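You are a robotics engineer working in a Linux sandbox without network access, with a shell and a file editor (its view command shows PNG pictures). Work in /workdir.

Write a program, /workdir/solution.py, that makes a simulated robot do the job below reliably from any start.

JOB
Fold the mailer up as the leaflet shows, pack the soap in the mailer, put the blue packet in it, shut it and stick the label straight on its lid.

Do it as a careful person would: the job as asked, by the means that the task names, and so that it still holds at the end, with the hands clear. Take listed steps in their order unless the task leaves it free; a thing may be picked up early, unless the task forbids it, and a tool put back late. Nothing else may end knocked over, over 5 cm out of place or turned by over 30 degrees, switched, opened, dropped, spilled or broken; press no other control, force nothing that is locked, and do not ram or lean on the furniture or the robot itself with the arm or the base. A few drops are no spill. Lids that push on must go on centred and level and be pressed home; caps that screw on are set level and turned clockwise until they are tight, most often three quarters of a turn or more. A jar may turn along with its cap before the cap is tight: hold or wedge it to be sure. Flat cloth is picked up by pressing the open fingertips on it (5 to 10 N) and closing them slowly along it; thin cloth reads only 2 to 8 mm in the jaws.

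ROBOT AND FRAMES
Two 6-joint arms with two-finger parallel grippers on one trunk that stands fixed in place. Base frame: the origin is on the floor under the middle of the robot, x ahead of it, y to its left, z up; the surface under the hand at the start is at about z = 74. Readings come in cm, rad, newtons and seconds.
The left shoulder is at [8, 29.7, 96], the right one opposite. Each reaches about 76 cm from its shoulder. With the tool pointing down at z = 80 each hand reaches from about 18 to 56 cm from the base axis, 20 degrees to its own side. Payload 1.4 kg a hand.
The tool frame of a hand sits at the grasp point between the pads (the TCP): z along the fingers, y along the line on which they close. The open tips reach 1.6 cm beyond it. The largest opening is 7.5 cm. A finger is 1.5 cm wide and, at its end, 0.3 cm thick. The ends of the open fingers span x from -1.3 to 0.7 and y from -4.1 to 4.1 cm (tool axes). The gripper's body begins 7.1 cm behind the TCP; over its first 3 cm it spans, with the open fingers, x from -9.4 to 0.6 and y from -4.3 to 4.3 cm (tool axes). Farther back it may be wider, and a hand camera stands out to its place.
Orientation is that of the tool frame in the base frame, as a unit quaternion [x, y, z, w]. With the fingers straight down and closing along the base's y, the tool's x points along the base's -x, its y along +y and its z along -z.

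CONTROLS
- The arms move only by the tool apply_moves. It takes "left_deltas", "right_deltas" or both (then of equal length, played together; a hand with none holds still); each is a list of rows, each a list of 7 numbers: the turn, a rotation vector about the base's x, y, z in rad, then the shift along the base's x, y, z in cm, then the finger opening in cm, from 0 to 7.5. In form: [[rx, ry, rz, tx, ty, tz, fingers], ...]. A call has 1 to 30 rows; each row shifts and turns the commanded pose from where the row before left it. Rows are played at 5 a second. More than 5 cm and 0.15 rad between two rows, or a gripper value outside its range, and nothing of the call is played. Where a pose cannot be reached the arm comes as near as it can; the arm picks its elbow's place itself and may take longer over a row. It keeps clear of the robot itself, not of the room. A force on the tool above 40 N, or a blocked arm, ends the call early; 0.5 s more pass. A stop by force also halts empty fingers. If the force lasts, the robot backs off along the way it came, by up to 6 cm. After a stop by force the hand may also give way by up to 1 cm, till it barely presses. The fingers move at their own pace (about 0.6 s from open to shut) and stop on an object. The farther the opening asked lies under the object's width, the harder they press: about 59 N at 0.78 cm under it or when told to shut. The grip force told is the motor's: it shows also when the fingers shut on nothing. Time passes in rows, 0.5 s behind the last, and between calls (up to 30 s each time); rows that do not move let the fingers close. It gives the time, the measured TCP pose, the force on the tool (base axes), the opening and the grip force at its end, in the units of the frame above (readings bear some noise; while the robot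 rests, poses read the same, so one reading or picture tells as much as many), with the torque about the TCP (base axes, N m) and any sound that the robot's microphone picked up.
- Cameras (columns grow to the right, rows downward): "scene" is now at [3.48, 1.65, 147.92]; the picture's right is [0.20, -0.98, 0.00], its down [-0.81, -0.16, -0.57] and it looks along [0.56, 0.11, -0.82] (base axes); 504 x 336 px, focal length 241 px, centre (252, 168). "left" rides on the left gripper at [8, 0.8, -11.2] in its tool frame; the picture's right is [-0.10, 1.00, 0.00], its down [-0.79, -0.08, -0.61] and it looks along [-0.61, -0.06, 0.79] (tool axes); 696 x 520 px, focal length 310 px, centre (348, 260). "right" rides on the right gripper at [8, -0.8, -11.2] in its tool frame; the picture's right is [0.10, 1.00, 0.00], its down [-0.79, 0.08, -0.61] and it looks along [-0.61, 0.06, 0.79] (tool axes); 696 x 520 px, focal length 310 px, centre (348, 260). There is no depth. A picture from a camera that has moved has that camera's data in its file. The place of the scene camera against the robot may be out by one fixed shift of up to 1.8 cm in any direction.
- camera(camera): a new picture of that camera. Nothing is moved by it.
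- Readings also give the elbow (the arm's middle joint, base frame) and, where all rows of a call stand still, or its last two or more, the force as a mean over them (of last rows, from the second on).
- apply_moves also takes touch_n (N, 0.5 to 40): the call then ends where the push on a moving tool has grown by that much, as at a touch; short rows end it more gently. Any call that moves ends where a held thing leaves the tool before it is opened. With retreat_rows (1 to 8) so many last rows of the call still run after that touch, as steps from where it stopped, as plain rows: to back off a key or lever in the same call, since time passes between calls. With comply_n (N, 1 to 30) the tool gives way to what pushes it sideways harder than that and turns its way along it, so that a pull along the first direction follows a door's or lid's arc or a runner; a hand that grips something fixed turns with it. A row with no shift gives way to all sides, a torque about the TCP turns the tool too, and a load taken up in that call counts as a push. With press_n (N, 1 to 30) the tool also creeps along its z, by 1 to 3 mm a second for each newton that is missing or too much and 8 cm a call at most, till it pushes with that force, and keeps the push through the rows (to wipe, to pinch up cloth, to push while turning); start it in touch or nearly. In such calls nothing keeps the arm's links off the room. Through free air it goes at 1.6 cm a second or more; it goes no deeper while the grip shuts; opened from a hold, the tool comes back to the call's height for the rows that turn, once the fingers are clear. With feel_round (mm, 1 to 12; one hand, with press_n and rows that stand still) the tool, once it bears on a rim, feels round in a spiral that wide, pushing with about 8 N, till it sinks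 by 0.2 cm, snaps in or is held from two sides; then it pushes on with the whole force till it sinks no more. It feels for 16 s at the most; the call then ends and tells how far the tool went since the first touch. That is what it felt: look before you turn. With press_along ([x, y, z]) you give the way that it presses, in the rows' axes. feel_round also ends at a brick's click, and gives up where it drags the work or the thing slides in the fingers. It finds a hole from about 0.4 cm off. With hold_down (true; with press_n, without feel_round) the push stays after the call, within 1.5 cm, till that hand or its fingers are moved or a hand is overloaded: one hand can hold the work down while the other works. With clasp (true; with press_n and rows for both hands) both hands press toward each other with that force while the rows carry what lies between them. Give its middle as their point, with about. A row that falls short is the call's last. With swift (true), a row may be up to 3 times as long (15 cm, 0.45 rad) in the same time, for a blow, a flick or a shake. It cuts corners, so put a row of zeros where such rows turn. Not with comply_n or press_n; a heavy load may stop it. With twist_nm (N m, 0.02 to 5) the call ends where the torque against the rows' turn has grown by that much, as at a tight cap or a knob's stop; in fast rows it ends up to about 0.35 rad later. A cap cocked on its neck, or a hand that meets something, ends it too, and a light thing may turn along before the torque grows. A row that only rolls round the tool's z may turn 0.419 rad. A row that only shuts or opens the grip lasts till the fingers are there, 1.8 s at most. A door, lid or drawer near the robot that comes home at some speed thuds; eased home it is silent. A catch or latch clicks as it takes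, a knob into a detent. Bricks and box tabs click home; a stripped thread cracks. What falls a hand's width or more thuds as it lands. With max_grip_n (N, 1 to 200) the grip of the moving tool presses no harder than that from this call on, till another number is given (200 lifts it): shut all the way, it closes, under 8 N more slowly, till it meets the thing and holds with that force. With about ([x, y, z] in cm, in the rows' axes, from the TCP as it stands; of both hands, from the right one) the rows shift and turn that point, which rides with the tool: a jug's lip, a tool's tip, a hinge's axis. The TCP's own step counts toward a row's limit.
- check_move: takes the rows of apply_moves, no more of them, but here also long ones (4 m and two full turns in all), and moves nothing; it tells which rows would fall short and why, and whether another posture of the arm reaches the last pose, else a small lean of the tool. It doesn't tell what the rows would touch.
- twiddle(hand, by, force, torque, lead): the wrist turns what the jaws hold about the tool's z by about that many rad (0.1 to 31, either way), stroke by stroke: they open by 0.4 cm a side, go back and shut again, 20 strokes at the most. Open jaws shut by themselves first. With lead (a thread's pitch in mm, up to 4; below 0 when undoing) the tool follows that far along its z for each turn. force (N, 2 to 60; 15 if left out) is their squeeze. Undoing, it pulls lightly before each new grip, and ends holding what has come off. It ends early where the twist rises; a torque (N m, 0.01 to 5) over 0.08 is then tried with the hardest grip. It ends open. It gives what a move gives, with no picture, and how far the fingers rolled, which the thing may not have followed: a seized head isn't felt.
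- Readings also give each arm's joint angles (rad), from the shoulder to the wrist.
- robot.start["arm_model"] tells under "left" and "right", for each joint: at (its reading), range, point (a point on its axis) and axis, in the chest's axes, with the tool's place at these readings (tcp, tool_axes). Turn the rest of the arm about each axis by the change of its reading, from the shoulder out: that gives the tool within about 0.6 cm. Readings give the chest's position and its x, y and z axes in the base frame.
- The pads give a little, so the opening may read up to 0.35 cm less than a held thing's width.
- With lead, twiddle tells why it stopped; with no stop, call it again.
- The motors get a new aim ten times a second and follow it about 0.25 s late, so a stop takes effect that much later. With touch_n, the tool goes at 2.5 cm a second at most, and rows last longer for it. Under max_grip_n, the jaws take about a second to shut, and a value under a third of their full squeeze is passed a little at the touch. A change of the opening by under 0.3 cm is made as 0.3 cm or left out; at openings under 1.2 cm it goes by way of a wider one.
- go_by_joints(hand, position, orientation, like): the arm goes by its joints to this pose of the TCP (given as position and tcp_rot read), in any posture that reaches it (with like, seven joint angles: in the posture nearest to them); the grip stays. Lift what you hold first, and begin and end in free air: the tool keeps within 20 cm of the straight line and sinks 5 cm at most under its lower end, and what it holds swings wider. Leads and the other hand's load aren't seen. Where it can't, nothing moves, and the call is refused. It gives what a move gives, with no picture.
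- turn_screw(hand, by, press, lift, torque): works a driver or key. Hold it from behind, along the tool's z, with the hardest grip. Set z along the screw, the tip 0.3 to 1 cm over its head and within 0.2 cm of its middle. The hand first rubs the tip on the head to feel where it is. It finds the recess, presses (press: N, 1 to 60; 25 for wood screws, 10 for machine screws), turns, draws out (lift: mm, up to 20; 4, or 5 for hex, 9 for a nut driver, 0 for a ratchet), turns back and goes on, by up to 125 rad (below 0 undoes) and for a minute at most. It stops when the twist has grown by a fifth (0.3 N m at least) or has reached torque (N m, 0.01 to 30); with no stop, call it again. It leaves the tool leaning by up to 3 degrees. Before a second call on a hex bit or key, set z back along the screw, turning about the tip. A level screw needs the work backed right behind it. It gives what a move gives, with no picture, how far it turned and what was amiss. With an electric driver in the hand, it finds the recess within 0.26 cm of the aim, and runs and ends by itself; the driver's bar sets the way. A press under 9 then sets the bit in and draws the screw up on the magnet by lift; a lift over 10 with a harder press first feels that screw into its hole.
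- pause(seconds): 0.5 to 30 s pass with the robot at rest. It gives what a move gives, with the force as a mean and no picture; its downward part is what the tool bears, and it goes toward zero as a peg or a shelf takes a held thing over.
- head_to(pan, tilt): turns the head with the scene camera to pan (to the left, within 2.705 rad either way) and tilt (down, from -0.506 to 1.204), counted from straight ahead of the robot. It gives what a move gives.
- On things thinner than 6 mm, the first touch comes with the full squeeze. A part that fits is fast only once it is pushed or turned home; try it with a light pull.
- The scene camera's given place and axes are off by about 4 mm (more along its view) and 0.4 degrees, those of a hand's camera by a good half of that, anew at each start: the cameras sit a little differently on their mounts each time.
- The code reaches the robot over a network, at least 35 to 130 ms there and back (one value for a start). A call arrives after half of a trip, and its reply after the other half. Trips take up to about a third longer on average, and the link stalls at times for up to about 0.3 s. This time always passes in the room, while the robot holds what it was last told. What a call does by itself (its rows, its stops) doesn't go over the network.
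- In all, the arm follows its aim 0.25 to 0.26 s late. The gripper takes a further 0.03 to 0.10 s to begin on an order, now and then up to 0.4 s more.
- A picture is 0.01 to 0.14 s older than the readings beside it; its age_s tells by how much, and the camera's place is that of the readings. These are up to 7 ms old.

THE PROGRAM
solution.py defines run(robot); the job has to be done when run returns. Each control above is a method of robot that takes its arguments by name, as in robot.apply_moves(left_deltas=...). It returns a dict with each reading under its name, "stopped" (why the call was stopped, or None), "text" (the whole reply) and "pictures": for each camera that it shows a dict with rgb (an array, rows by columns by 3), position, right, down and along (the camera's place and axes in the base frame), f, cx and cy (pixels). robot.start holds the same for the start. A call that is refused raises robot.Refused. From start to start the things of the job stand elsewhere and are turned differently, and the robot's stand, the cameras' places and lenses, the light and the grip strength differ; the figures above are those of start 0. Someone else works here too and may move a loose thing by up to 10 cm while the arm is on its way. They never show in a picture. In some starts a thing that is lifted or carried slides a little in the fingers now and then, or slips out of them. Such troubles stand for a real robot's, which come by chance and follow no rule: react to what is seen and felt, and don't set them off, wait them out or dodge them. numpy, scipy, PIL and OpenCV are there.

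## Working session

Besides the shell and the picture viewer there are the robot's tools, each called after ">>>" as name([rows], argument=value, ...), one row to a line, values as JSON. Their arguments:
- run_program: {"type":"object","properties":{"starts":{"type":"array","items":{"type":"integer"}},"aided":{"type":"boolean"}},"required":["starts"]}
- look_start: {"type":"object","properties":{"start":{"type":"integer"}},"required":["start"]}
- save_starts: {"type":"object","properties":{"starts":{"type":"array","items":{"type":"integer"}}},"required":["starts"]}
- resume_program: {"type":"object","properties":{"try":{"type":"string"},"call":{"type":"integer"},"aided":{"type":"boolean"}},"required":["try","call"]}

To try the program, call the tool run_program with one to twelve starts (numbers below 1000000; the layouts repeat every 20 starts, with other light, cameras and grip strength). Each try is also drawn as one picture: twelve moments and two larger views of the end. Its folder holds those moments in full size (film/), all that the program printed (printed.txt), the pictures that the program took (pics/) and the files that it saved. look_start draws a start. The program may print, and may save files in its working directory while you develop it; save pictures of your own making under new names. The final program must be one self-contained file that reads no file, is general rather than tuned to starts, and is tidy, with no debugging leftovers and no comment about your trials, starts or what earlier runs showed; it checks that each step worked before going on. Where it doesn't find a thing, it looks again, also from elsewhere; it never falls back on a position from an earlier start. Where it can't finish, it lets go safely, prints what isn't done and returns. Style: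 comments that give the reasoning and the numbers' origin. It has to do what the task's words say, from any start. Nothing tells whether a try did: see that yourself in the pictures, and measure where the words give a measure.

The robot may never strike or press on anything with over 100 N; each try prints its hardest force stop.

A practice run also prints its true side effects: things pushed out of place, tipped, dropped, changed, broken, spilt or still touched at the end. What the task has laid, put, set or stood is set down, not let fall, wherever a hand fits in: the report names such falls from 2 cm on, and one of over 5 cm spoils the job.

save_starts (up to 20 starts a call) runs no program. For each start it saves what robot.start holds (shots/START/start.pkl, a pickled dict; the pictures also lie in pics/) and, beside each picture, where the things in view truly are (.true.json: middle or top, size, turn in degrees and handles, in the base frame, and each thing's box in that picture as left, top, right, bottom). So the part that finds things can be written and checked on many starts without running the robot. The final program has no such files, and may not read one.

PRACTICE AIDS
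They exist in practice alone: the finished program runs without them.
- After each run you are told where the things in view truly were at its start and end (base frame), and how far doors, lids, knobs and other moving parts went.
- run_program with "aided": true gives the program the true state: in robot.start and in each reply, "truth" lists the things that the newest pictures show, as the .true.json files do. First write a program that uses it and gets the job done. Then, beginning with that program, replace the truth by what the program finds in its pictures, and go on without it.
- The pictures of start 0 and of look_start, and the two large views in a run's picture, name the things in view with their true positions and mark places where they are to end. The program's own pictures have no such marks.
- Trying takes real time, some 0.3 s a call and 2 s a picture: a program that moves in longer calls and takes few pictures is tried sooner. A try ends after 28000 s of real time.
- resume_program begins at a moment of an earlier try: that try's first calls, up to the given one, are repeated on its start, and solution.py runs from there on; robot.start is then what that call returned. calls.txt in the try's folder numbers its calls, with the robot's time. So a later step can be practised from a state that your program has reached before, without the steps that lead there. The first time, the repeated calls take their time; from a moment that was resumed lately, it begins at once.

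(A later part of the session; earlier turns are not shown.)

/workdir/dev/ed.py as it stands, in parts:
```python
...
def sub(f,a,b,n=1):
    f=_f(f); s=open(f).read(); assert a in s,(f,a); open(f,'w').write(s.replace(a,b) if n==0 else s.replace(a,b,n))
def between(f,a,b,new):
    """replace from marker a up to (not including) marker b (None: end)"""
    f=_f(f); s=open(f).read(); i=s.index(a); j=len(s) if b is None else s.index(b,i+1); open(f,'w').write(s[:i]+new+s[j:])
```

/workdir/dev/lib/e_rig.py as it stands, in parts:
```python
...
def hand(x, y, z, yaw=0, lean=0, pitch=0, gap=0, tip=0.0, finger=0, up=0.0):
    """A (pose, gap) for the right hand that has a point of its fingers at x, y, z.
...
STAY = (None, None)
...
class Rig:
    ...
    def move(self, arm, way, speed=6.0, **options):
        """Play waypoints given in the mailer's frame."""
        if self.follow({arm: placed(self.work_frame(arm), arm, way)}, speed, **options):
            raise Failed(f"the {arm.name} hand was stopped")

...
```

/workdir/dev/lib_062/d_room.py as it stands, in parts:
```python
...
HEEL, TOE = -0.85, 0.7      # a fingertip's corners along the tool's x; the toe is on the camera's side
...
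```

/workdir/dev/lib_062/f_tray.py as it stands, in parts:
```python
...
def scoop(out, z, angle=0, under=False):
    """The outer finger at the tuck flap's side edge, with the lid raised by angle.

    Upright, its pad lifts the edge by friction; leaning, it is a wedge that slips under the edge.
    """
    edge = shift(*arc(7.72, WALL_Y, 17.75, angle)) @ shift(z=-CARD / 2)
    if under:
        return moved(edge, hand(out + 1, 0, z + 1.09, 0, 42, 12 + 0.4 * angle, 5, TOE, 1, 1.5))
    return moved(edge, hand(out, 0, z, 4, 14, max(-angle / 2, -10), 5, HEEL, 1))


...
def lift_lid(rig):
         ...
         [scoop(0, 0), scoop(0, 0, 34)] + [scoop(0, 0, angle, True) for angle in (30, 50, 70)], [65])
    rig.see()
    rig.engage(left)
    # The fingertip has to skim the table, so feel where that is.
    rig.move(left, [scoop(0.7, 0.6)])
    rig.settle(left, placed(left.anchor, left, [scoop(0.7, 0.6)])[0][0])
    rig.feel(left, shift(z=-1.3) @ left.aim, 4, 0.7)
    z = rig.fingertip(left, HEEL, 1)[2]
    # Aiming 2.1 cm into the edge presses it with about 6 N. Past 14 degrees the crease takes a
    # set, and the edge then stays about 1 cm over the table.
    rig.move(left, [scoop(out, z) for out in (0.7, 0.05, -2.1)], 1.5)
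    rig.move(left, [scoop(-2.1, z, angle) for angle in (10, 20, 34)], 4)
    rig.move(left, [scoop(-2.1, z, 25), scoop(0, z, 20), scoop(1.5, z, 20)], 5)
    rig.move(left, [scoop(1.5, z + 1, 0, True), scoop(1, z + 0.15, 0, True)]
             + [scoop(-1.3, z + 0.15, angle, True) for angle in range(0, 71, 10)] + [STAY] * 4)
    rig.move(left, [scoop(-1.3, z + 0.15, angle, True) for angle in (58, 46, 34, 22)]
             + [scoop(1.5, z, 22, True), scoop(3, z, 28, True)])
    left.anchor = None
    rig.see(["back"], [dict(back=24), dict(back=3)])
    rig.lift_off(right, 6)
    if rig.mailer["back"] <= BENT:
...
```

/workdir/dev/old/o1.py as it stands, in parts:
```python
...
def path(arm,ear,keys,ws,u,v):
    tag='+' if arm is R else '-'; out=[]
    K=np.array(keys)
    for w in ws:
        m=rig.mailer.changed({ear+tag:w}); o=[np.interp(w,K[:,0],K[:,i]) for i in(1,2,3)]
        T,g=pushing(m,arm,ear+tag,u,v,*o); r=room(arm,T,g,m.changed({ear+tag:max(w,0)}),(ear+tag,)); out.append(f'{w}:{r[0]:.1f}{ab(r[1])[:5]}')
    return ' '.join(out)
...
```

```bash
cd /workdir && cat dev/lib/h_main.py dev/lib/d_things.py dev/lib/d_room.py
```

```text
# --------------------------------------------------------------------------- laying out the work

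def stages(rig):
    """For each stage: where the mailer lies best for the arms on a bare table, how it is folded
    then, and the widest poses of the left and the right hand."""
    walls = dict(front=84, back=82)
    ears = dict.fromkeys(("front", "back", "front ear-", "back ear-", "front ear+", "back ear+"), 90)
    side = {**ears, "side+": 90, "rim+": 90, "inner+": 90}
    tray = {**side, "side-": 90, "rim-": 90, "inner-": 90}
    pushes = {flap: flap_way(flap, walls if "ear" in flap else tray)[::3] for flap in PUSHES}
    ear_pushes = pushes["front ear+"] + pushes["back ear+"]

    def rolling(pivot):
        return [*side_entry(SPRUNG[0], pivot), under_side((60, 0, 0)), under_side(HALF_ROLLED), side_grip(4, 9)]

    return {
        "lift": ((33.5, 5, -60), {}, [scoop(0.7, 0), scoop(0, 0, 20), scoop(1.5, 1, 0, True), scoop(-1.3, 0, 70, True)],
                 [under_front(25, -2, 4, 1.2, -10), under_front(25, 2.7, 3.8, 0.2, -20)]),
        "walls": ((33.5, 5, -99), dict(front=86), [BESIDE_LID[0], BESIDE_LID[-1], behind_lid(90), behind_lid(148)],
                  [moved(shift(y=-2), front_grip(96, 5)), front_grip(146, 0, 4.2, 4.5, 35),
                   hand(17.5, 0, CARD, 90, 0, 12, 2.5)]),
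        "ears-": ((39, 4, -90), walls, ear_pushes, [front_grip(84, 4)]),
        "ears+": ((39, 4, -90), walls, [front_grip(84, 4)], ear_pushes),
        "side+": ((39, 4, -90), ears, [front_grip(78, 4), lid_grip(STEEP, 4, 7, 70)], rolling(-20)),
        "side-": ((39, 4, -90), side, rolling(-9.5), [side_grip(0)]),
        "pack": ((39, 4, -52), tray, [hand(-4.6, 0, z, 90, 0, 22, 6) for z in (1, 9)],
                 [side_grip(0), side_grip(4, 9), front_grip(90, 5)]),
        "flaps": ((39, 4, -90), tray, [lid_grip(LEVEL), lid_grip(LEVEL, 4, 8)],
                  [front_grip(90)] + pushes["wing+"] + pushes["tuck"]),
        "wing": ((39, 4, -90), tray, pushes["wing+"], [front_grip(90)]),
        "shut": ((39, 4, -90), tray, [WATCHING],
                 [front_grip(90), *wedge_entry(0), wedge(50, -47, 2.3), wedge(80, -47, 2.3), wedge(90, 2, 5, 15)]
                 + [moved(ON_LID, grip) for grip in LabelGrip(lower_finger(rig), 20 * lower_finger(rig)).laying()]),
    }


def over_table(rig, points):
    """How far the outermost of the points is within the table's edge."""
    return min(cv2.pointPolygonTest(rig.table, (float(x), float(y)), True) for x, y, _ in points)


def choose_site(rig, best_place, angles, *grips):
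    """The place nearest to the best one at which mailer and hands keep clear of what stands about."""
    edge = at(shift(z=-TABLE), Mailer(0, 0, 0).changed(angles).balls()[:, :3])
    fixed = [block for name, block in rig.blocks.items() if name not in GOODS]

    def rooms(site):
        yield over_table(rig, at(site, rectangle((2 * SIDE_X, 2 * WALL_Y)))) + 1
        balls = as_balls(at(site, edge))
        yield min(block.gaps(balls).min() for block in fixed) - 1
        for arm, way in zip(rig.arms, grips):
            for T, gap in placed(site, arm, way):
                yield 25 * arm.slack(T) - 1.5
                balls = arm_balls(arm, T, gap)
                yield min(TRUNK.gaps(balls).min() - 1.5, *(block.gaps(balls).min() - 0.5 for block in fixed))

    offsets = np.array(list(product(range(-8, 9, 1), range(-12, 21, 2), range(-24, 25, 4))))
    costs = np.linalg.norm(offsets * [0.1, 0.05, 0.04], axis=1)
    best, chosen = -np.inf, None
    for k in np.argsort(costs):
        site, room = on_table(*(offsets[k] + best_place)), 1.5
        for each in rooms(site) if room - costs[k] > best else ():
            room = min(room, each)
            if room - costs[k] <= best:
                break
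        if room - costs[k] > best:
            best, chosen = room - costs[k], site
    return chosen


def survey(rig):
    """Calibrate, find everything on the table, and decide where each stage is to be done."""
    rig.mailer, rig.blocks = None, {}
    rig.mailer = calibrate(rig)
    view = rig.overview()
    rig.table = table_outline(view)
    for name in ("feeder", *GOODS):
        look_for(rig, name)
    for k, block in enumerate(find_clutter(view, rig.mailer, list(rig.blocks.values()))):
        rig.blocks[f"thing {k + 1}"] = block
    rig.sites = {name: choose_site(rig, *stage) for name, stage in stages(rig).items()}


def work_area(rig):
    """Balls on all that the mailer and the hands will sweep close over the table."""
    balls = [rig.mailer.moved(blank_frame(row)).balls() for row in blank_way(rig, rig.sites["lift"])[1::2]]
    for name, (_, angles, *grips) in stages(rig).items():
        balls.append(rig.mailer.moved(rig.sites[name]).changed(angles).balls())
        balls += [arm_balls(arm, *grip) for arm, way in zip(rig.arms, grips)
                  for grip in placed(rig.sites[name], arm, way)]
    balls = np.vstack(balls)
    return balls[balls[:, 2] - balls[:, 3] < TABLE + 5]


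def make_room(rig):
    """Put the goods aside if they lie where the mailer is to be folded."""
    left = rig.left
    rig.see()
    area = work_area(rig)
    for name in GOODS:
        look_for(rig, name)
        if rig.blocks[name].gaps(area).min() > 2:
            continue
        spots = np.array([(x, y, TABLE, 0) for x in range(22, 53) for y in range(20, 64)
                          if 22 < np.hypot(x - left.foot[0], y - left.foot[1]) < 46])
        room = np.min([ball_gaps(spots, area), [over_table(rig, [spot[:3]]) + 2 for spot in spots]]
                      + [block.gaps(spots) for other, block in rig.blocks.items() if other != name], axis=0)
        x, y = spots[np.argmax(np.minimum(room, 9) - 0.02 * np.hypot(spots[:, 0] - 36, spots[:, 1] - 32)), :2]
        goal = pick_up(rig, name, [on_table(x, y, yaw) for yaw in range(0, 360, 45)])
        rig.travel(left, shift(z=3.5) @ goal, speed=15)
        if not set_down(rig, name, goal, 3.5):
            raise Failed(f"something is in the way of the {name}")
        rig.rest(left)
        look_for(rig, name)


# --------------------------------------------------------------------------- the job

STEPS = (
    ("finding the things", survey),
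    ("making room", make_room),
    ("folding the front wall", fold_front),
    ("folding the back wall", fold_back),
    ("folding the left ears", lambda rig: fold_ears(rig, rig.left)),
    ("folding the right ears", lambda rig: fold_ears(rig, rig.right)),
    ("locking the right side", first_side),
    ("locking the left side", second_side),
    ("packing the soap", lambda rig: pack(rig, "soap")),
    ("packing the blue packet", lambda rig: pack(rig, "packet")),
    ("folding the right wing and the tuck flap", fold_flaps),
    ("folding the left wing", fold_last_wing),
    ("shutting the lid", shut_lid),
    ("laying the label on the lid", lay_label),
    ("pressing the label down", press_label),
    ("checking that the label is straight", check_label),
)


def let_go(rig):
    """Set down what is carried, free both hands and take them out of the way.

    A label that has not touched anything yet is kept for the next attempt.
    """
    keeping = None if rig.label_grip is None else rig.right
    for arm in rig.arms:
        arm.command = arm.reading.copy()
        if arm is not keeping:
            if len(arm.load):
                rig.feel(arm, shift(z=TABLE + TIP - arm.here[2, 3]) @ arm.here, 4, 2.5)
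            if arm.gap > arm.gap_command + CARD / 2 or arm.anchor is not None and arm.gap < CARD:
                rig.follow({arm: [(None, min(arm.gap + 1.5, 7.5))] * 2})
            arm.load = NO_LOAD
    for arm in rig.arms:
        if arm.anchor is not None or rig.clearance(arm, arm_balls(arm, arm.here, arm.gap)) < 1:
            back = [shift(z=0.3 * d) @ arm.here @ shift(z=-d) for d in range(1, 8)]
            rig.follow({arm: [(T, None) for T in back if arm.slack(T) > 0] + [STAY]}, 5)
        arm.command, arm.anchor = arm.reading.copy(), None
    for arm in rig.arms:
        try:
            rig.rest(arm)
        except Failed as why:
            print(f"The {arm.name} hand stays where it is: {why}.")


def attempt(rig, name, step):
    for _ in range(4):
        try:
            step(rig)
            return True
        except (Failed, rig.robot.Refused) as why:
            print(f"Trouble in {name}: {why}.")
            let_go(rig)
    return False


def run(robot):
    rig = Rig(robot)
    for k, (name, step) in enumerate(STEPS):
        if not attempt(rig, name, step):
            print("Not done: " + ", ".join(name for name, _ in STEPS[k:]) + ".")
            return
    print("The mailer is folded, packed, shut and labelled.")
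# --------------------------------------------------------------------------- the other things
# Sizes as measured in top views.

SIZES = {"soap": (8.5, 5.2, 1.9), "packet": (6.0, 4.2, 1.7), "feeder": (12.0, 11.8, 7.5)}
LABEL = (5.0, 7.5)
FEEDER_FROM_LABEL = shift(y=4.56)       # the label's barcode end juts out 2.4 cm over the feeder


def rim_pattern(size, step, within, without):
    """+1 on a strip inside a rectangle's edge, -1 on a strip outside it."""
    grid = stencil(np.hypot(*size[:2]) / 2 + 1.5 * without, step)
    inner, edge, outer = (grid.draw(rectangle(size, grow - step / 2)) for grow in (-within, 0, without))
    return 2 * edge - inner - outer


def find_rectangle(top_view, size, grid, yaws):
    """Match a rectangle to the votes that top_view(grid) gives: roughly first, then finely."""
    _, (x, y, yaw) = match(top_view(grid), grid, rim_pattern(size, grid.step, 0.7, 1.2), yaws)
    grid = Grid((x, y), (7.5, 7.5), 0.07)
    score, place = match(top_view(grid), grid, rim_pattern(size, grid.step, 0.45, 0.6), yaw + np.arange(-7, 7.1, 0.5))
    return score, on_table(*place)


def find_goods(view, name, grid=TABLE_MAP, base=0.0, feeder=None):
    """The pose of the soap or the packet, lying at the given height over the table, or None.

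    Given the feeder, the white label on it is not taken for the soap.
    """
    top = TABLE + base + SIZES[name][2]
    # Print and glare on the packet are pale, so pale counts as packet where blue is next to it.
    span = 2 * int(1.5 * view.f / (view.camera[2, 3] - top)) + 1
    bluish = cv2.blur(view.blue.astype(np.float32), (span, span)) > 0.04
    mask = (view.blue | view.pale & bluish if name == "packet" else view.pale & ~bluish).astype(np.uint8)
    if feeder is not None:
        mask[view.within(feeder.corners())] = 0
    mask = cv2.morphologyEx(mask, cv2.MORPH_CLOSE, np.ones((span, span)))      # fills the soap's green panel

    def votes(grid):
        seen = view.top_view(mask, grid, top)
        if name == "packet":        # its sides are blue too; only its footprint is covered at both heights
            seen = np.minimum(seen, view.top_view(mask, grid, TABLE + base))
        return 2 * seen - 1

    score, place = find_rectangle(votes, SIZES[name], grid, range(0, 180, 6))
    view.score = score
    return shift(z=base) @ place if score > 0.42 else None


def find_feeder(view):
    """The feeder's rough pose: a dark square with the white label on its edge."""
    grid = stencil(13, TABLE_MAP.step)
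    label, top = grid.draw(rectangle(LABEL, -0.3)), grid.draw(at(FEEDER_FROM_LABEL, rectangle(SIZES["feeder"], -0.3)))
    found = []
    for limit in (-0.5, -0.2, 0.15):        # between black and white, in deep shade and in full light
        votes = view.top_view((view.pale | view.dark) * np.sign(view.light - limit), TABLE_MAP, TABLE + SIZES["feeder"][2])
        found.append(match(votes, TABLE_MAP, label - top * (1 - label), range(-180, 180, 6)))
    score, place = max(found)
    view.score = score
    return on_table(*place) @ FEEDER_FROM_LABEL if score > 0.78 else None


def find_label(view, near, height):
    """The pose, at table height, of the label that lies at the given height near a known pose."""
    def votes(grid):
        # It is the brightest thing about: split halfway between it and what lies round it.
        light = view.top_view(np.exp(view.light) * ~(view.table | view.card), grid, TABLE + height)
        return np.clip(4 * light / max(np.percentile(light, 98), 1.0) - 2.6, -1, 1)

    score, place = find_rectangle(votes, LABEL, Grid(near[:2, 3], (10, 10), 0.2), yaw_of(near) + np.arange(-30, 31, 5))
    view.score = score
    return place if score > 0.5 else None


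def table_outline(view):
    """The outline of the table top, as far as it is in view."""
    top = cv2.morphologyEx(view.top_view(view.table, TABLE_MAP, TABLE), cv2.MORPH_OPEN, np.ones((7, 7)))
    return cv2.convexHull(TABLE_MAP.xy[top > 0.5].astype(np.float32))[:, 0]


def find_clutter(view, mailer, known):
    """Blocks round whatever else is on the table."""
    hidden = view.cover(mailer)
    for block in known:
        hidden[view.within(block.corners())] = 1
    other = view.top_view(~view.table & (cv2.dilate(hidden, np.ones((7, 7))) == 0), TABLE_MAP, TABLE)
    other = cv2.morphologyEx(other * TABLE_MAP.draw(table_outline(view)), cv2.MORPH_OPEN, np.ones((7, 7)))
    count, parts = cv2.connectedComponents((other > 0.5).astype(np.uint8))
    pale = view.top_view(view.pale, TABLE_MAP, TABLE)
    blocks = []
    for part in range(1, count):
        hull = cv2.convexHull(TABLE_MAP.xy[parts == part].astype(np.float32))
        corners = cv2.approxPolyDP(hull, 0.6, True)[:, 0]
        # A tall thing's image leans away from the camera; its foot is the side toward the robot.
        foot = min(np.roll(corners, -1, 0) - corners, key=lambda side: side[1])
        turned = rz(np.degrees(np.arctan2(foot[1], foot[0])))
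        p = TABLE_MAP.xy[parts == part] @ turned[:2, :2]
        near, depth = p[:, 1].min(), np.ptp(p[:, 1])
        lean, height = 0, 6                                     # folded washing and the like
        if pale[parts == part].mean() > 0.5 and np.ptp(p[:, 0]) > 20:
            lean, height, p = 18, 30, p[p[:, 1] < near + 2.5]   # the leaflet, no wider than its foot
        frame = turned @ shift((p[:, 0].min() + p[:, 0].max()) / 2, near, TABLE) @ rx(-lean) @ shift(y=depth / 2)
        blocks.append(Block(frame, (np.ptp(p[:, 0]), depth, height)))
    return blocks


# --------------------------------------------------------------------------- keeping clear

HEEL, TOE = -0.85, 0.7      # a fingertip's corners along the tool's x; the toe is on the camera's side


def _hand_balls():
    """Balls (x, y, z, radius, finger) that fill the shut hand, in the tool's frame."""
    balls = []
    for h in (0.2, 0.7, 1.3, 2.0, 2.8, 3.7, 4.7, 5.9, 7.2):        # height over the fingertips
        r = (0.27 + 0.28 * h) / 2
        back = np.interp(h, [0, 1, 3, 5, 8.7], [HEEL, -1.2, -3.0, -5.5, -9.4])
        for x in np.linspace(back + r, TOE - r, int((TOE - back) / (r + 0.35)) + 1):
            balls += [(x, side * r, TIP - h, r, side) for side in (1, -1)]
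    balls += [(x, y, -8.6, 1.7, 0) for x in np.linspace(-8, -0.8, 4) for y in np.linspace(-2.9, 2.9, 4)]
    balls += [(-4.4, 0, z, 3.5, 0) for z in (-11.5, -14, -16.6)]                      # motor
    balls += [(x, 0, -13, 1.1, 0) for x in (0, 2, 4, 6)] + [(8.6, 0, -12.2, 2.3, 0)]    # camera
    return np.array(balls)


HAND_BALLS = _hand_balls()
LINK_RADII = [3.5] * 2 + [4.3] * 8      # the wrist's motor, which juts out, and the forearm
# How much of the usual 2 cm margin each ball is let off, as the fingers taper toward the work.
TOUCHING = np.r_[np.clip(2.2 - 0.25 * (TIP - HAND_BALLS[:, 2]), 0, 2), np.zeros(len(LINK_RADII))]


def arm_balls(arm, T, gap):
    """Balls (x, y, z, radius) that fill the hand and the forearm with the tool at T."""
    hand = HAND_BALLS[:, :3] + np.outer(HAND_BALLS[:, 4], [0, gap / 2, 0])
    _, elbow, wrist, knuckle, _ = arm.frames(arm.joints(T))
    links = at(knuckle, [(-7, 0, 0), (-4, 0, 0), (0, 0, -arm.WRIST / 2)]), np.linspace(wrist[:3, 3], elbow[:3, 3], 7)
    return np.c_[np.vstack([at(T, hand), *links]), np.r_[HAND_BALLS[:, 3], LINK_RADII]]


def _panel_sides():
    """For each panel, the lines (normal, offset) round its convex hull."""
    sides = {}
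    for name, (_, _, outline) in PANELS.items():
        hull = cv2.convexHull(outline.astype(np.float32))[:, 0]
        normals = unit((np.roll(hull, -1, 0) - hull)[:, ::-1] * [1, -1])
        sides[name] = normals, (normals * hull).sum(1)
    return sides


PANEL_SIDES = _panel_sides()


def panel_gaps(mailer, balls):
    """name -> each ball's distance from that panel."""
    gaps = {}
    for name, T in mailer.placements().items():
        p = at(inv(T), balls[..., :3])
        normals, offsets = PANEL_SIDES[name]
        beside = np.maximum((p[..., :2] @ normals.T - offsets).max(-1), 0)
        gaps[name] = np.hypot(beside, np.maximum(np.abs(p[..., 2] - CARD / 2) - CARD / 2, 0)) - balls[..., 3]
    return gaps


class Block:
    """A box given by the pose of the middle of its underside, and its size."""

    def __init__(self, frame, size):
        self.frame, self.size = frame, np.array(size, float)

    def corners(self):
        foot = rectangle(self.size)
        return at(self.frame, np.vstack([foot, foot + self.size[2] * UP]))

    def gaps(self, balls):
        p = at(inv(self.frame), balls[..., :3]) - [0, 0, self.size[2] / 2]
        beyond = np.abs(p) - self.size / 2
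        return np.linalg.norm(np.maximum(beyond, 0), axis=-1) + np.minimum(beyond.max(-1), 0) - balls[..., 3]


TRUNK = Block(shift(6, 0, 83.3), (20, 80, 6))       # the plate that carries the arms


def ball_gaps(balls, others):
    return (cdist(balls[:, :3], others[:, :3]) - others[:, 3]).min(1) - balls[:, 3]
```

```bash
cd /workdir && cat dev/dbg.py && cat dev/rs && cat dev/ed.py && ls runs 2>/dev/null | tail -5; ls
```

```text
# ======== DEBUG ========
import pickle, os, time, sys, traceback
np.set_printoptions(precision=2,suppress=True,linewidth=220)
TIPS=False; DRY=False; RESUME=None; UNTIL=99; LAST={}; SEEN=set(); PATCH=None
def log(*a):
    a=[round(float(x),2) if isinstance(x,(float,np.floating)) else x for x in a]
    if DRY: return print(*a) if '!!' in str(a[0]) or DRY>1 else None
    with open('log.txt','a') as f: print(*a,file=f)
TN={'front wall':'front','back wall':'back','lid':'lid','tuck flap':'tuck'}
for _s,_t in(('right','+'),('left','-')):
    for _a,_b in(('front ear','front ear'),('back ear','back ear'),('lid wing','wing'),('outer wall','side'),('wall top','rim'),('inner wall','inner')): TN[_s+' '+_a]=_b+_t
def truth(reply):
    o={}; piv={}
    for t in reply.get('truth',[]):
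        if t['name']=='mailer': o.update(x=t['centre'][0],y=t['centre'][1],yaw=t['yaw'],tilt=t['tilt'],z=round(t['centre'][2]-74.15,2))
        elif t['name'][7:] in TN: o[TN[t['name'][7:]]]=t['now']; piv[TN[t['name'][7:]]]=t['pivot']
    if 'x' in o and len(piv)>3 and o['tilt']<2:
        pl=Mailer(0,0,0).changed({k:o[k] for k in piv}).placements(); A=[[0,0]]; B=[[o['x'],o['y']]]
        for k,p in piv.items():
            par,h,_=PANELS[k]; q=par; ok=True
            while q!='floor': ok&=q in piv; q=PANELS[q][0]
            if ok: A.append(at(pl[par],h[:3,3]+[0,15.435 if 'wing' in k else 7.8 if 'back ear' in k else -7.8 if 'front ear' in k else 0,0])[:2]); B.append(p[:2])
        A=np.array(A)@[1,1j]; B=np.array(B)@[1,1j]; r=np.sum((B-B.mean())*np.conj(A-A.mean()))+150*np.exp(1j*np.radians(o['yaw'])); r/=abs(r); c=B.mean()-r*A.mean()
        o.update(x=c.real,y=c.imag,yaw=np.degrees(np.angle(r)))
    return o
def ab(k): return k.replace('front ear','fe').replace('back ear','be')
def fmt(st): return ' '.join(f'{ab(k)}={v:.1f}' if k in('x','y','z','yaw') else f'{ab(k)}={v:.0f}' for k,v in sorted(st.items(),key=lambda kv:(kv[0] not in('x','y','yaw'),kv[0])) if abs(v)>(0.25 if k=='z' else 2.5) or k in('x','y'))
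def where(skip=('follow','go','move','travel','approach','push','feel','settle','see','views','<listcomp>','look','overview','<lambda>','rep','where','carry','pinch','press','lift_off','rest','choose','wait')):
    f=sys._getframe(1); via=''
    while f.f_code.co_name in skip: via=f.f_code.co_name; f=f.f_back
    return f'{f.f_code.co_name}:{f.f_lineno-f.f_code.co_firstlineno} {via}'
def others(reply):
    return {t['name'].replace('blue ','').replace('label f','f'):(*t['centre'],t['yaw'],t['tilt']) for t in reply.get('truth') or [] if t['name'] in('soap','blue packet','label','label feeder')}
def changes(L):
    t=truth(L); c={k:v for k,v in t.items() if abs(v-LAST.get(k,0))>(0.35 if k in'xyz' else 1.9)}; LAST.update(c)
    o={k:v for k,v in others(L).items() if np.abs((np.array(v)-LAST.get(k,0))*[1,1,1,.15,.1]).max()>0.35}; LAST.update(o)
    return [f'{ab(k)}={v:.1f}' if k in'xyz' else f'{ab(k)}={v:.0f}' for k,v in c.items()]+[k+'='+','.join(f'{x:g}' for x in v) for k,v in o.items()]
def rep(rig,*arms):
    L=rig.reply; s=''
    if 'push' in where() and not DRY and TIPS:
        s+=' tip'+','.join(f'{x:.1f}' for x in rig.fingertip(arms[0]))+' hold'+','.join(f'{x:.1f}' for x in rig.fingertip(rig.other(arms[0])))
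        s+=''.join(' piv'+','.join(f'{x:.1f}' for x in at(inv(arms[0].anchor),t['pivot'])) for t in L.get('truth',[]) if t['name']=='mailer tuck flap')
    for a in arms:
        d,w=step_between(a.command,a.reading); s+=' '+a.name[0].upper()
        if np.abs(d).max()>0.35: s+=' e'+','.join(f'{x:.1f}' for x in d)
        if np.abs(a.force).max()>3.5: s+=' F'+','.join(f'{x:.0f}' for x in a.force)
        if abs(a.gap-a.gap_command)>0.12: s+=f' g{a.gap}'
    log(f"{L.get('time'):.0f} {where()}{s} |",*changes(L))
class Spy:
    def __init__(s,robot,n=0): s._r=robot; s.start=robot.start; s.Refused=robot.Refused; s.n=n; s.cam={}
    def __getattr__(s,k):
        f=getattr(s._r,k)
        def g(**kw):
            s.n+=1; r=f(**kw)
            if k=='camera': s.cam=r
            for l in r['text'].split('\n'):
                if l and not l.startswith(('left_','right_','left ','right ','time','chest','head','stops so far')) and k!='camera' and 'changed by as much' not in l:
                    key=re.sub(r'[\d.]+','',l)[:60]; log('   TEXT',l[:70] if key in SEEN else l[:260]); SEEN.add(key)
            return r
        return g
def keep(rig,k):
    d={a:b for a,b in rig.__dict__.items() if a not in('robot','left','right','arms','mailer','blocks','reply','packed')}
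    pickle.dump(dict(n=rig.robot.n,d=d,packed={k:(b.frame,b.size) for k,b in rig.packed.items()},ms=rig.mailer and rig.mailer.state,blocks={k:(b.frame,b.size) for k,b in rig.blocks.items()},reply={k:v for k,v in rig.reply.items() if k!='pictures'},arms={a.name:dict(a.__dict__) for a in rig.arms}),open(f'keep_{k}.pkl','wb'))
def restore(robot,path):
    d=pickle.load(open(path,'rb'))
    rig=Rig.__new__(Rig); rig.label_grip=None; rig.__dict__.update(d['d']); rig.packed={k:Block(*v) for k,v in d.get('packed',{}).items()}; rig.robot=Spy(robot,d['n']); rig.reply=d['reply']; rig.mailer=Mailer(0,0,0).changed(d['ms']) if d['ms'] else None; rig.blocks={k:Block(*v) for k,v in d['blocks'].items()}
    rig.left,rig.right=rig.arms=Arm.__new__(Arm),Arm.__new__(Arm)
    for a,n in zip(rig.arms,('left','right')): a.__dict__.update(d['arms'][n])
    for k,b in rig.blocks.items():
        if b.size[2]==27: rig.blocks[k]=Block(b.frame@shift(y=-b.size[1]/2)@rx(-18)@shift(y=b.size[1]/2),(*b.size[:2],30))
    return rig
def near(rig,arm,T,gap,n=3,skip=()):
    g=rig.gaps(arm,arm_balls(arm,T,gap)); B=np.vstack([HAND_BALLS,np.full((10,5),-30)])
    return f'slack {arm.slack(T):.2f} '+' '.join(f"{ab(k)}:{g[k].min():.1f}@{B[g[k].argmin(),0]:.0f},{TIP-B[g[k].argmin(),2]:.0f}" for k in sorted(g,key=lambda k:g[k].min()) [:n+len(skip)] if k not in skip)
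_R={k:getattr(Rig,k) for k in('follow','see','look','overview','wait')}
def follow(s,ways,speed=10.0,**o):
    for arm,way in ways.items():
        worst=(9,'')
        for T,g in way:
            if T is None: continue
            g=arm.gap_command if g is None else g
            G=s.gaps(arm,arm_balls(arm,T,g)); G['table']=G['table'][len(HAND_BALLS)-24:]; G['trunk']=G['trunk']+.5; G['arm']=G['arm']+1
            for k in G:
                if k not in PANELS and not(k=='arm' and len(ways)>1): worst=min(worst,(G[k].min(),k))
            worst=min(worst,(10*arm.slack(T),'slack'))
        if worst[0]<0: log(f'   !! {arm.name} {worst[1]} {worst[0]:.1f}',where())
    r=_R['follow'](s,ways,speed,**o); rep(s,*ways); return r
def wait(s,seconds=.5): _R['wait'](s,seconds); rep(s)
def store(rig,v,tag):
    pickle.dump(dict(png=cv2.imencode('.png',v.rgb.astype(np.uint8))[1],camera=v.camera,f=v.f,cx=v.centre[0]+.5,cy=v.centre[1]+.5,truth=rig.robot.cam.get('truth'),ms=rig.mailer and rig.mailer.state,table=rig.table,where=where(('store','look','overview','see','views','<lambda>'))),open(f'view_{rig.robot.n:03d}_{tag}.pkl','wb'))
    VIEWS.append((v,rig.robot.cam,f'{rig.robot.n}{tag[0]}')); return v
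VIEWS=[]
def look(s,arm): return store(s,_R['look'](s,arm),arm.name)
def overview(s,pan=PANS[0]): return store(s,_R['overview'](s,pan),'scene')
def see(s,loose=(),guesses=({},)):
    VIEWS.clear(); t0=time.process_time()
    try: return _R['see'](s,loose,guesses)
    finally:
        pickle.dump(([v[2] for v in VIEWS],list(loose),list(guesses),s.mailer.state,where()),open('sees.pkl','ab'))
        t=truth(VIEWS[0][1]); t['rock']=t.get('tilt',0); m=s.mailer
        keys=['x','y','yaw',*dict.fromkeys([*loose,*(k for g in guesses for k in g)])]
        log(f'   SEE {where()[:-4]}',','.join(v[2] for v in VIEWS),*[f'{ab(k)}={m[k]:.{int(k in "xy")}f}'+(f'({wrap(m[k]-t[k]):+.{int(k in ("x","y","yaw"))}f})' if k in t and 'x' in t else '') for k in keys],f'mis={misfit(VIEWS[0][0],m):.3f} {time.process_time()-t0:.0f}s |',*changes(VIEWS[0][1]))
for _f in(follow,see,look,overview,wait): setattr(Rig,_f.__name__,_f)
def _found(f):
    def g(view,*a,**k):
        r=f(view,*a,**k); log('   FIND',f.__name__[5:],a[0] if a and isinstance(a[0],str) else '',VIEWS[-1][2] if VIEWS else '',getattr(view,'score',0),None if r is None else np.round([r[0,3],r[1,3],yaw_of(r)],1),'|',*(changes(VIEWS[-1][1]) if VIEWS else ())); return r
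    return g
def attempt(rig,name,step):
    k=[n for n,_ in STEPS].index(name)
    for t in range(1 if DRY else TRIES):
        if not DRY: keep(rig,f'{k}'+'bcdefg'[:t][-1:])
        log(f'STEP {k} {name} call {rig.robot.n} t={rig.reply["time"]:.0f} real={time.time()-T0:.0f}')
        try:
            step(rig); log('DONE',fmt({a:b for a,b in LAST.items() if np.isscalar(b)})); return True
        except (Failed,rig.robot.Refused) as why:
            log('!! TROUBLE',k,why,[f'{f.name}' for f in traceback.extract_tb(sys.exc_info()[2])[1:]],fmt({a:b for a,b in LAST.items() if np.isscalar(b)}))
            let_go(rig)
    return False
TRIES=3; T0=time.time()
def run(robot):
    global find_goods,find_label,find_feeder,T0
    T0=time.time(); find_goods,find_label,find_feeder=map(_found,(find_goods,find_label,find_feeder))
    try:
        global RESUME
        if isinstance(RESUME,list):
            def far(f):
                r=pickle.load(open(f,'rb'))['reply']; return sum(np.abs(np.array(r[k])-robot.start[k]).sum() for k in('left_position','right_position'))+.3*abs(r['time']-robot.start['time'])
            RESUME=min(RESUME,key=far); log('RESUME',RESUME,far(RESUME))
        rig=restore(robot,RESUME) if RESUME else Rig(Spy(robot)); k0=int(re.search(r'keep_(\d+)',RESUME)[1]) if RESUME else 0
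        if PATCH: PATCH(rig)
        for k,(name,step) in enumerate(STEPS):
            if k0<=k<=UNTIL:
                if not attempt(rig,name,step): return log('GAVE UP')
                if k==0: log('SITES',*[f'{n}={T[0,3]:.0f},{T[1,3]:.0f},{yaw_of(T):.0f}' for n,T in rig.sites.items()]); log('BLOCKS',*[f'{n}={b.frame[0,3]:.0f},{b.frame[1,3]:.0f},{yaw_of(b.frame):.0f}/'+'x'.join(f'{x:.0f}' for x in b.size) for n,b in rig.blocks.items()])
                if k==UNTIL: keep(rig,k+1); log('UNTIL call',rig.robot.n)
        log('END',rig.reply['time'],'real',round(time.time()-T0))
    except Exception: log('!! CRASH',''.join(traceback.format_exc().splitlines(True)[-8:]))
#!/usr/bin/env python3
"""rs RUN:START:K ... ["py line" ...]: build for resuming; prints try and call"""
import sys,re,pickle,subprocess
fs=[];ls=[]
for a in sys.argv[1:]:
    if re.fullmatch(r'\d+:\d+:\w+',a):
        r,s,k=a.split(':'); f=f'/workdir/runs/{int(r):03d}_start{s}/keep_{k}.pkl'; fs.append(f); print(f'{int(r):03d}_start{s}',pickle.load(open(f,'rb'))['n'])
    else: ls.append(a)
subprocess.run(['/workdir/dev/mk.sh',f'RESUME={fs}',*ls])
L='/workdir/dev/lib/'
import glob
def _f(f): return glob.glob(L+f+'*.py')[0] if '/' not in f else f
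def sub(f,a,b,n=1):
    f=_f(f); s=open(f).read(); assert a in s,(f,a); open(f,'w').write(s.replace(a,b) if n==0 else s.replace(a,b,n))
def between(f,a,b,new):
    """replace from marker a up to (not including) marker b (None: end)"""
    f=_f(f); s=open(f).read(); i=s.index(a); j=len(s) if b is None else s.index(b,i+1); open(f,'w').write(s[:i]+new+s[j:])
062_start76
062_start77
062_start78
063_start70
064_start70
dev
pics
runs
shots
solution.py
start0
tab.py
v
```

```bash
cd /workdir && cat dev/lg dev/sm; dev/lg 70 2 900 064 | grep X
```

```text
#!/usr/bin/env python3
"""lg START [steps a-b] [width] [run]: log of the last run on that start"""
import sys,glob,re
a=sys.argv[1:]; d=sorted(glob.glob(f'/workdir/runs/{int(a[3]):03d}_start{a[0]}' if len(a)>3 else f'/workdir/runs/*_start{a[0]}'))[-1]
r=[int(x) for x in (a[1].rstrip('f') if len(a)>1 else '0-99').split('-')]; w=int(a[2]) if len(a)>2 else 170; k=-1; seen=set()
for l in open(d+'/log.txt'):
    if l.startswith('STEP'):
        k=int(l.split()[1])
        if k in seen and len(a)>1 and a[1].endswith('f'): k=-1
        seen.add(k)
    l=l.rstrip()
    if r[0]<=k<=r[-1] and not re.fullmatch(r'\d+ \S+ \w*( [LR])* \|',l): print(l[:w])
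#!/bin/bash
# sm [run]: troubles of each start of a run
cd /workdir; r=${1:-$(ls runs | tail -1 | cut -c1-3)}
for d in runs/$(printf %03d $((10#$r)))_*; do echo "== $d"; grep -E '^ *!!|^END|^GAVE|^UNTIL|^Trouble|^Not done' $d/log.txt | uniq | cut -c1-${2:-200}; done
X fine z=-0.34 [edge -0.01 tip 0.77,0.0,0.00 lean 12,-1 F1,2] [edge -0.01 tip 0.73,-0.0,-0.11 lean 12,-1 F-0,7] [edge -0.01 tip 0.35,-0.2,-0.09 lean 7,-1 F-9,8] [edge -0.01 tip 0.33,-0.2,-0.08 lean 7,-1 F-9,6] [edge 0.01 tip 0.28,-0.1,-0.03 lean 7,-1 F-6,4] [edge 0.01 tip 0.27,-0.1,-0.01 lean 7,-1 F-6,3] [edge 0.03 tip 0.16,-0.0,0.06 lean 7,-1 F-6,-0] [edge 0.20 tip 0.00,0.1,0.24 lean 7,-0 F-4,-0] [edge 0.44 tip -0.09,0.2,0.55 lean 7,-0 F-6,-1] [edge 1.46 tip -0.16,0.2,1.55 lean 8,-0 F-4,0]
```

```bash
cd /workdir && tail -3 solution.py | cut -c1-400; grep XV= solution.py | cut -c1-300; dev/lg 70 2 900 063 | grep X; dev/lg 70 2 200 062 | head -60
```

```text
        rig.move(left,[sc(1.5,z+h),sc(1.5,1)],5)
STEPS=STEPS[:2]+(('x',xlift),)
XV=[('fine',2.1,12,0,(-.15,.05,.25,.45,.7,1.1,2),.5)]
XV=[('fine',2.1,12,0,(-.15,.05,.25,.45,.7,1.1,2),.5)]
X fine z=-0.13 [edge -0.01 tip 0.76,-0.0,0.00 lean 14,-1 F-0,1] [edge -0.01 tip 0.01,0.1,0.12 lean 14,-0 F1,0] [edge -0.01 tip -2.01,0.0,0.07 lean 14,-1 F-2,-0] [edge -0.01 tip -2.04,-0.0,0.15 lean 14,-1 F-1,0] [edge -0.01 tip -2.07,-0.0,0.30 lean 14,-1 F0,0] [edge -0.01 tip -2.08,-0.0,0.49 lean 14,-1 F1,-0] [edge -0.01 tip -2.04,-0.0,0.63 lean 14,-1 F0,-0] [edge -0.01 tip -2.11,0.0,0.98 lean 14,-1 F1,0]
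STEP 2 folding the front wall call 78 t=147 real=181
   SEE see_walls:2 79s x=28.5(+1.3) y=-8.7(-0.1) yaw=-92(-0.5) front=-0 back=1 rock=0(+0) mis=0.000 0s |
   SEE drag:19 83s,84l,85r x=28.4(+1.2) y=-8.6(-0.1) yaw=-92(-0.5) mis=0.000 0s |
177 drag:21 follow L e0.9,-1.1,-0.6 F-0,-3,5 R e-0.0,-0.2,-0.5 | x=29.2 y=-1.5 yaw=-82
178 drag:23 follow L e0.1,0.2,-0.8 R e-0.0,-0.1,-0.7 |
   SEE drag:24 89s,90l,91r x=30.4(+1.3) y=-1.3(+0.1) yaw=-83(-0.2) floor=0 front=-0 back=1(+1) lid=0 tuck=0 fe+=0 be+=0(+0) wing+=0(+0) side+=0(+0) rim+=0(+0) inner+=0(-0) fe-=0 be-=0(+0) wing-=0(+0) 
   SEE drag:19 94s,95l x=30.3(+1.2) y=-1.4(-0.0) yaw=-83(-0.4) mis=0.000 0s |
193 drag:21 follow L e1.0,-1.2,-0.5 F-0,-2,4 R e-0.6,-0.7,-0.3 F-4,-3,6 | x=32.6 y=4.4 yaw=-64
194 drag:23 follow L e-0.0,-0.1,-0.7 R e0.1,-0.0,-0.8 |
   SEE drag:24 99s,100l x=33.7(+1.1) y=4.5(+0.1) yaw=-64(-0.2) floor=0 front=-0 back=1(+1) lid=0 tuck=0 fe+=0(+0) be+=0(+0) wing+=0 side+=0(+0) rim+=0(+0) inner+=0(-0) fe-=0 be-=0(+0) wing-=0(+0) side
208 hold:7 press R e-0.1,0.0,-0.6 F-3,-4,28 |
   SEE lift_lid:10 106s x=33.9(+1.4) y=4.1(-0.3) yaw=-64(-0.4) mis=0.000 0s |
218 lift_lid:19 move L e-1.1,1.9,-0.1 F-3,8,6 |
233 lift_lid:22 move L | yaw=-66
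   SEE lift_lid:27 118s x=34.3(+1.4) y=4.2(-0.3) yaw=-66(-0.7) back=0(-0) mis=0.000 0s |
240 lift_lid:28 lift_off R e-0.0,0.2,-2.3 |
!! TROUBLE 2 the lid did not come up ['fold_front', 'lift_lid'] x=32.6 y=4.4 yaw=-65.8
248 let_go:21 rest R e0.2,-0.4,0.2 |
STEP 2 folding the front wall call 122 t=249 real=332
   SEE see_walls:2 123s x=34.3(+1.4) y=4.2(-0.3) yaw=-66(-0.5) front=-1 back=0 rock=0(+0) mis=0.000 0s |
   SEE drag:19 127s,128l x=34.1(+1.2) y=4.6(+0.1) yaw=-66(-0.5) mis=0.000 0s |
266 drag:21 follow L e1.6,-0.4,-0.6 F3,-1,6 R e-0.5,-0.5,-0.2 | y=5.2 yaw=-62
268 drag:23 follow L e-0.1,0.2,-0.8 R e-0.2,0.2,-0.7 |
   SEE drag:24 132s,133l,134r x=33.7(+1.2) y=5.3(+0.1) yaw=-62(-0.2) floor=0 front=-1(-1) back=0(+0) lid=0 tuck=0 fe+=0(+0) be+=0(+0) wing+=0 side+=0(+0) rim+=0(+0) inner+=0(-0) fe-=0 be-=0(+0) wing-=
281 hold:7 press R e-0.0,-0.2,-0.6 F-4,-4,28 |
   SEE lift_lid:10 140s x=33.8(+1.4) y=5.0(-0.3) yaw=-62(-0.6) mis=0.000 0s |
290 lift_lid:19 move L e-1.2,1.9,-0.2 F-3,8,5 |
305 lift_lid:22 move L | yaw=-64
   SEE lift_lid:27 151s x=34.2(+1.4) y=5.0(-0.3) yaw=-64(-0.6) back=0(+0) mis=0.000 0s |
312 lift_lid:28 lift_off R e-0.1,-0.1,-2.3 |
!! TROUBLE 2 the lid did not come up ['fold_front', 'lift_lid'] x=32.6 y=5.2 yaw=-63.7
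STEP 2 folding the front wall call 154 t=320 real=425
   SEE see_walls:2 155s x=34.2(+1.4) y=5.0(-0.3) yaw=-64(-0.3) front=-2 back=1 rock=0(+0) mis=0.000 0s |
333 hold:7 press R e-0.0,0.0,-0.6 F-4,-5,28 |
   SEE lift_lid:10 160s x=34.2(+1.4) y=5.0(-0.3) yaw=-64(-0.6) mis=0.000 0s |
   SEE lift_lid:27 173s x=34.2(+1.4) y=5.0(-0.3) yaw=-64(-0.5) back=0(+0) mis=0.000 0s |
364 lift_lid:28 lift_off R e0.1,0.0,-2.3 |
!! TROUBLE 2 the lid did not come up ['fold_front', 'lift_lid'] x=32.6 y=5.2 yaw=-63.7
GAVE UP
```

```bash
cd /workdir && cat > /tmp/e.py <<'EOF'
import sys; sys.path.insert(0,'/workdir/dev')
from ed import *
sub('f_',"hand(out, 0, z, 4, 14, max(-angle / 2, -10), 5, HEEL, 1)","hand(out, 0, z, 4, 12, 0, 5, HEEL, 1)")
between('f_',"    # Aiming 2.1 cm into the edge","    rig.move(left, [scoop(-2.1, z, 25)",'''    # It slides in pressed on the table, and aiming 2.1 cm into the edge presses that with about 6 N.
    # It must leave the table slowly, or it jumps the edge. Past 14 degrees the crease takes a set,
    # and the edge then stays about 1 cm over the table.
    rig.move(left, [scoop(0.7, z - 0.35), STAY, scoop(-2.1, z - 0.35)], 1.5)
    rig.move(left, [scoop(-2.1, z, 4)], 0.5)
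    rig.move(left, [scoop(-2.1, z, angle) for angle in (10, 20, 34)], 3)
''')
EOF
python3 /tmp/e.py && dev/rs 62:70:2b 62:78:2b 62:64:2b 62:63:2b 62:72:2b UNTIL=3 TRIES=2
```

```text
062_start70 122
062_start78 105
062_start64 84
062_start63 95
062_start72 134
```

>>> resume_program(try="062_start70", call=122, aided=true)

```text
start 70: the program ran to its end; ended at 434 s after 76 calls; force stops 0; side effects: none; picture: runs/065_start70/film.png
truly, at the start (base frame, cm): mailer middle [27.3, -8.6, 74.1], turned -91.0 degrees; soap middle [46.9, 10.6, 74.9], turned 84.0 degrees; mailer inside top [27.7, -8.6, 74.3], turned -91.0 degrees; blue packet middle [37.5, 18.0, 74.8], turned -68.0 degrees; label middle [44.8, -46.1, 81.5], turned -84.0 degrees; mailer left wall top middle [27.6, 6.4, 74.1], turned to -0.0 degrees (shut 90.0, open 0.0); mailer left outer wall middle [27.5, 3.4, 74.1], turned to -0.0 degrees (shut 90.0, open 0.0); mailer left inner wall middle [27.7, 9.3, 74.1], turned to 0.0 degrees (shut 90.0, open 0.0); mailer left front ear middle [19.9, 2.8, 74.1], turned to -0.0 degrees (shut 90.0, open 0.0); mailer right back ear middle [34.7, -19.9, 74.1], turned to 0.0 degrees (shut 90.0, open 0.0); mailer right inner wall middle [26.9, -26.4, 74.1], turned to 0.0 degrees (shut 90.0, open 0.0); mailer right wall top middle [26.9, -23.5, 74.1], turned to 0.0 degrees (shut 90.0, open 0.0); mailer left back ear middle [35.2, 2.5, 74.1], turned to 0.0 degrees (shut 90.0, open 0.0); mailer right outer wall middle [27.0, -20.5, 74.1], turned to -0.0 degrees (shut 90.0, open 0.0); mailer right lid wing middle [42.6, -19.0, 74.1], turned to 0.0 degrees (shut 90.0, open 0.0); mailer front wall middle [19.5, -8.4, 74.1], turned to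 -0.0 degrees (shut 90.0, open 0.0)
truly, at the end (base frame, cm): mailer middle [31.9, 4.7, 74.2], turned -98.0 degrees; soap middle [27.1, 32.5, 74.9], turned 91.0 degrees; mailer inside top [32.3, 4.6, 74.3], turned -98.0 degrees; label middle [44.8, -46.1, 81.5], turned -84.0 degrees; mailer right inner wall middle [29.3, -13.0, 74.1], turned to 0.3 degrees (shut 90.0, open 0.0); mailer right wall top middle [29.7, -10.1, 74.2], turned to -0.3 degrees (shut 90.0, open 0.0); mailer right outer wall middle [30.1, -7.2, 74.2], turned to 0.0 degrees (shut 90.0, open 0.0); mailer right front ear middle [24.8, -5.6, 76.6], turned to -1.2 degrees (shut 90.0, open 0.0); mailer tuck flap middle [39.2, 3.6, 91.6], turned to 1.2 degrees (shut 90.0, open 0.0); mailer left lid wing middle [39.8, 13.8, 84.4], turned to 0.1 degrees (shut 90.0, open 0.0); mailer right back ear middle [35.7, -7.2, 76.6], turned to -1.1 degrees (shut 90.0, open 0.0); mailer lid middle [38.4, 3.8, 84.3], turned to 1.4 degrees (shut 90.0, open 0.0); mailer right lid wing middle [36.9, -6.3, 84.4], turned to 1.0 degrees (shut 90.0, open 0.0); mailer left back ear middle [39.0, 15.0, 76.6], turned to -1.1 degrees (shut 90.0, open 0.0); mailer back wall middle [37.3, 3.9, 76.8], turned to 81.4 degrees (shut 90.0, open 0.0); mailer front wall middle [26.5, 5.5, 76.8], turned to 84.5 degrees (shut 90.0, open 0.0)
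truly, parts that move: mailer left wall top turns from 90 (shut) to 0 (open) degrees: -0 at the start, -0 to -0 on the way, -0 at the end; mailer left outer wall turns from 90 (shut) to 0 (open) degrees: -0 at the start, -0 to 0.7 on the way, 0.7 at the end; mailer left inner wall turns from 90 (shut) to 0 (open) degrees: 0 at the start, 0 to 0 on the way, -0 at the end; mailer left front ear turns from 90 (shut) to 0 (open) degrees: -0 at the start, -12.6 to -0 on the way, -1.2 at the end; mailer right back ear turns from 90 (shut) to 0 (open) degrees: 0 at the start, -6.9 to 0 on the way, -1.1 at the end; mailer right inner wall turns from 90 (shut) to 0 (open) degrees: 0 at the start, 0 to 0.3 on the way, 0.3 at the end; mailer right wall top turns from 90 (shut) to 0 (open) degrees: 0 at the start, -0.3 to 0 on the way, -0.3 at the end; mailer left back ear turns from 90 (shut) to 0 (open) degrees: 0 at the start, -1.1 to 0 on the way, -1.1 at the end
```

>>> resume_program(try="062_start78", call=105, aided=true)

```text
start 78: the program ran to its end; ended at 364 s after 60 calls; force stops 0; side effects: none; picture: runs/066_start78/film.png
truly, at the start (base frame, cm): mailer middle [35.2, -0.6, 74.1], turned -115.0 degrees; soap middle [28.8, 42.2, 74.9], turned 43.0 degrees; mailer inside top [35.5, -0.8, 74.3], turned -115.0 degrees; blue packet middle [44.0, 27.0, 74.8], turned 45.0 degrees; label middle [40.4, -26.1, 81.5], turned -108.0 degrees; mailer right front ear middle [23.4, -7.5, 74.1], turned to -0.0 degrees (shut 90.0, open 0.0); mailer front wall middle [28.1, 2.7, 74.1], turned to 0.0 degrees (shut 90.0, open 0.0); mailer right outer wall middle [30.0, -11.5, 74.1], turned to -0.0 degrees (shut 90.0, open 0.0); mailer right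 wall top middle [28.7, -14.2, 74.1], turned to -0.0 degrees (shut 90.0, open 0.0); mailer right inner wall middle [27.5, -16.8, 74.1], turned to 0.0 degrees (shut 90.0, open 0.0); mailer left front ear middle [33.0, 12.8, 74.1], turned to -0.0 degrees (shut 90.0, open 0.0); mailer right back ear middle [37.3, -14.0, 74.1], turned to 0.0 degrees (shut 90.0, open 0.0); mailer back wall middle [42.2, -4.0, 74.1], turned to -0.0 degrees (shut 90.0, open 0.0); mailer left outer wall middle [40.3, 10.2, 74.1], turned to -0.0 degrees (shut 90.0, open 0.0); mailer left wall top middle [41.6, 12.9, 74.1], turned to -0.0 degrees (shut 90.0, open 0.0); mailer left inner wall middle [42.8, 15.5, 74.1], turned to -0.0 degrees (shut 90.0, open 0.0)
truly, at the end (base frame, cm): mailer middle [31.1, 5.5, 74.2], turned -94.0 degrees; soap middle [28.8, 42.2, 74.9], turned 43.0 degrees; mailer inside top [31.5, 5.5, 74.3], turned -94.0 degrees; blue packet middle [43.5, 41.9, 74.8], turned 45.0 degrees; mailer right inner wall middle [29.7, -12.3, 74.1], turned to 0.3 degrees (shut 90.0, open 0.0); mailer right wall top middle [30.0, -9.4, 74.2], turned to -0.3 degrees (shut 90.0, open 0.0); mailer right outer wall middle [30.2, -6.5, 74.2], turned to 0.0 degrees (shut 90.0, open 0.0); mailer right front ear middle [24.8, -5.3, 76.6], turned to -1.2 degrees (shut 90.0, open 0.0); mailer left lid wing middle [38.0, 15.1, 84.5], turned to 0.0 degrees (shut 90.0, open 0.0); mailer tuck flap middle [37.7, 5.0, 91.6], turned to 1.0 degrees (shut 90.0, open 0.0); mailer right back ear middle [35.8, -6.1, 76.6], turned to -1.1 degrees (shut 90.0, open 0.0); mailer lid middle [37.3, 5.0, 84.4], turned to 4.0 degrees (shut 90.0, open 0.0); mailer right lid wing middle [36.5, -5.0, 84.5], turned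 to 0.0 degrees (shut 90.0, open 0.0); mailer left back ear middle [37.4, 16.3, 76.6], turned to -1.1 degrees (shut 90.0, open 0.0); mailer back wall middle [36.6, 5.1, 76.8], turned to 82.0 degrees (shut 90.0, open 0.0); mailer front wall middle [25.7, 5.9, 76.8], turned to 84.3 degrees (shut 90.0, open 0.0)
truly, parts that move: mailer right front ear turns from 90 (shut) to 0 (open) degrees: -0 at the start, -11.7 to -0 on the way, -1.2 at the end; mailer front wall turns from 90 (shut) to 0 (open) degrees: 0 at the start, 0 to 142 on the way, 84.3 at the end; mailer right outer wall turns from 90 (shut) to 0 (open) degrees: -0 at the start, -0 to 1 on the way, 0 at the end; mailer right wall top turns from 90 (shut) to 0 (open) degrees: -0 at the start, -0.3 to 0.1 on the way, -0.3 at the end; mailer right inner wall turns from 90 (shut) to 0 (open) degrees: 0 at the start, 0 to 0.3 on the way, 0.3 at the end; mailer left front ear turns from 90 (shut) to 0 (open) degrees: -0 at the start, -11.7 to -0 on the way, -1.2 at the end; mailer right back ear turns from 90 (shut) to 0 (open) degrees: 0 at the start, -8 to 0 on the way, -1.1 at the end; mailer back wall turns from 90 (shut) to 0 (open) degrees: -0 at the start, -0 to 140 on the way, 82 at the end
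```

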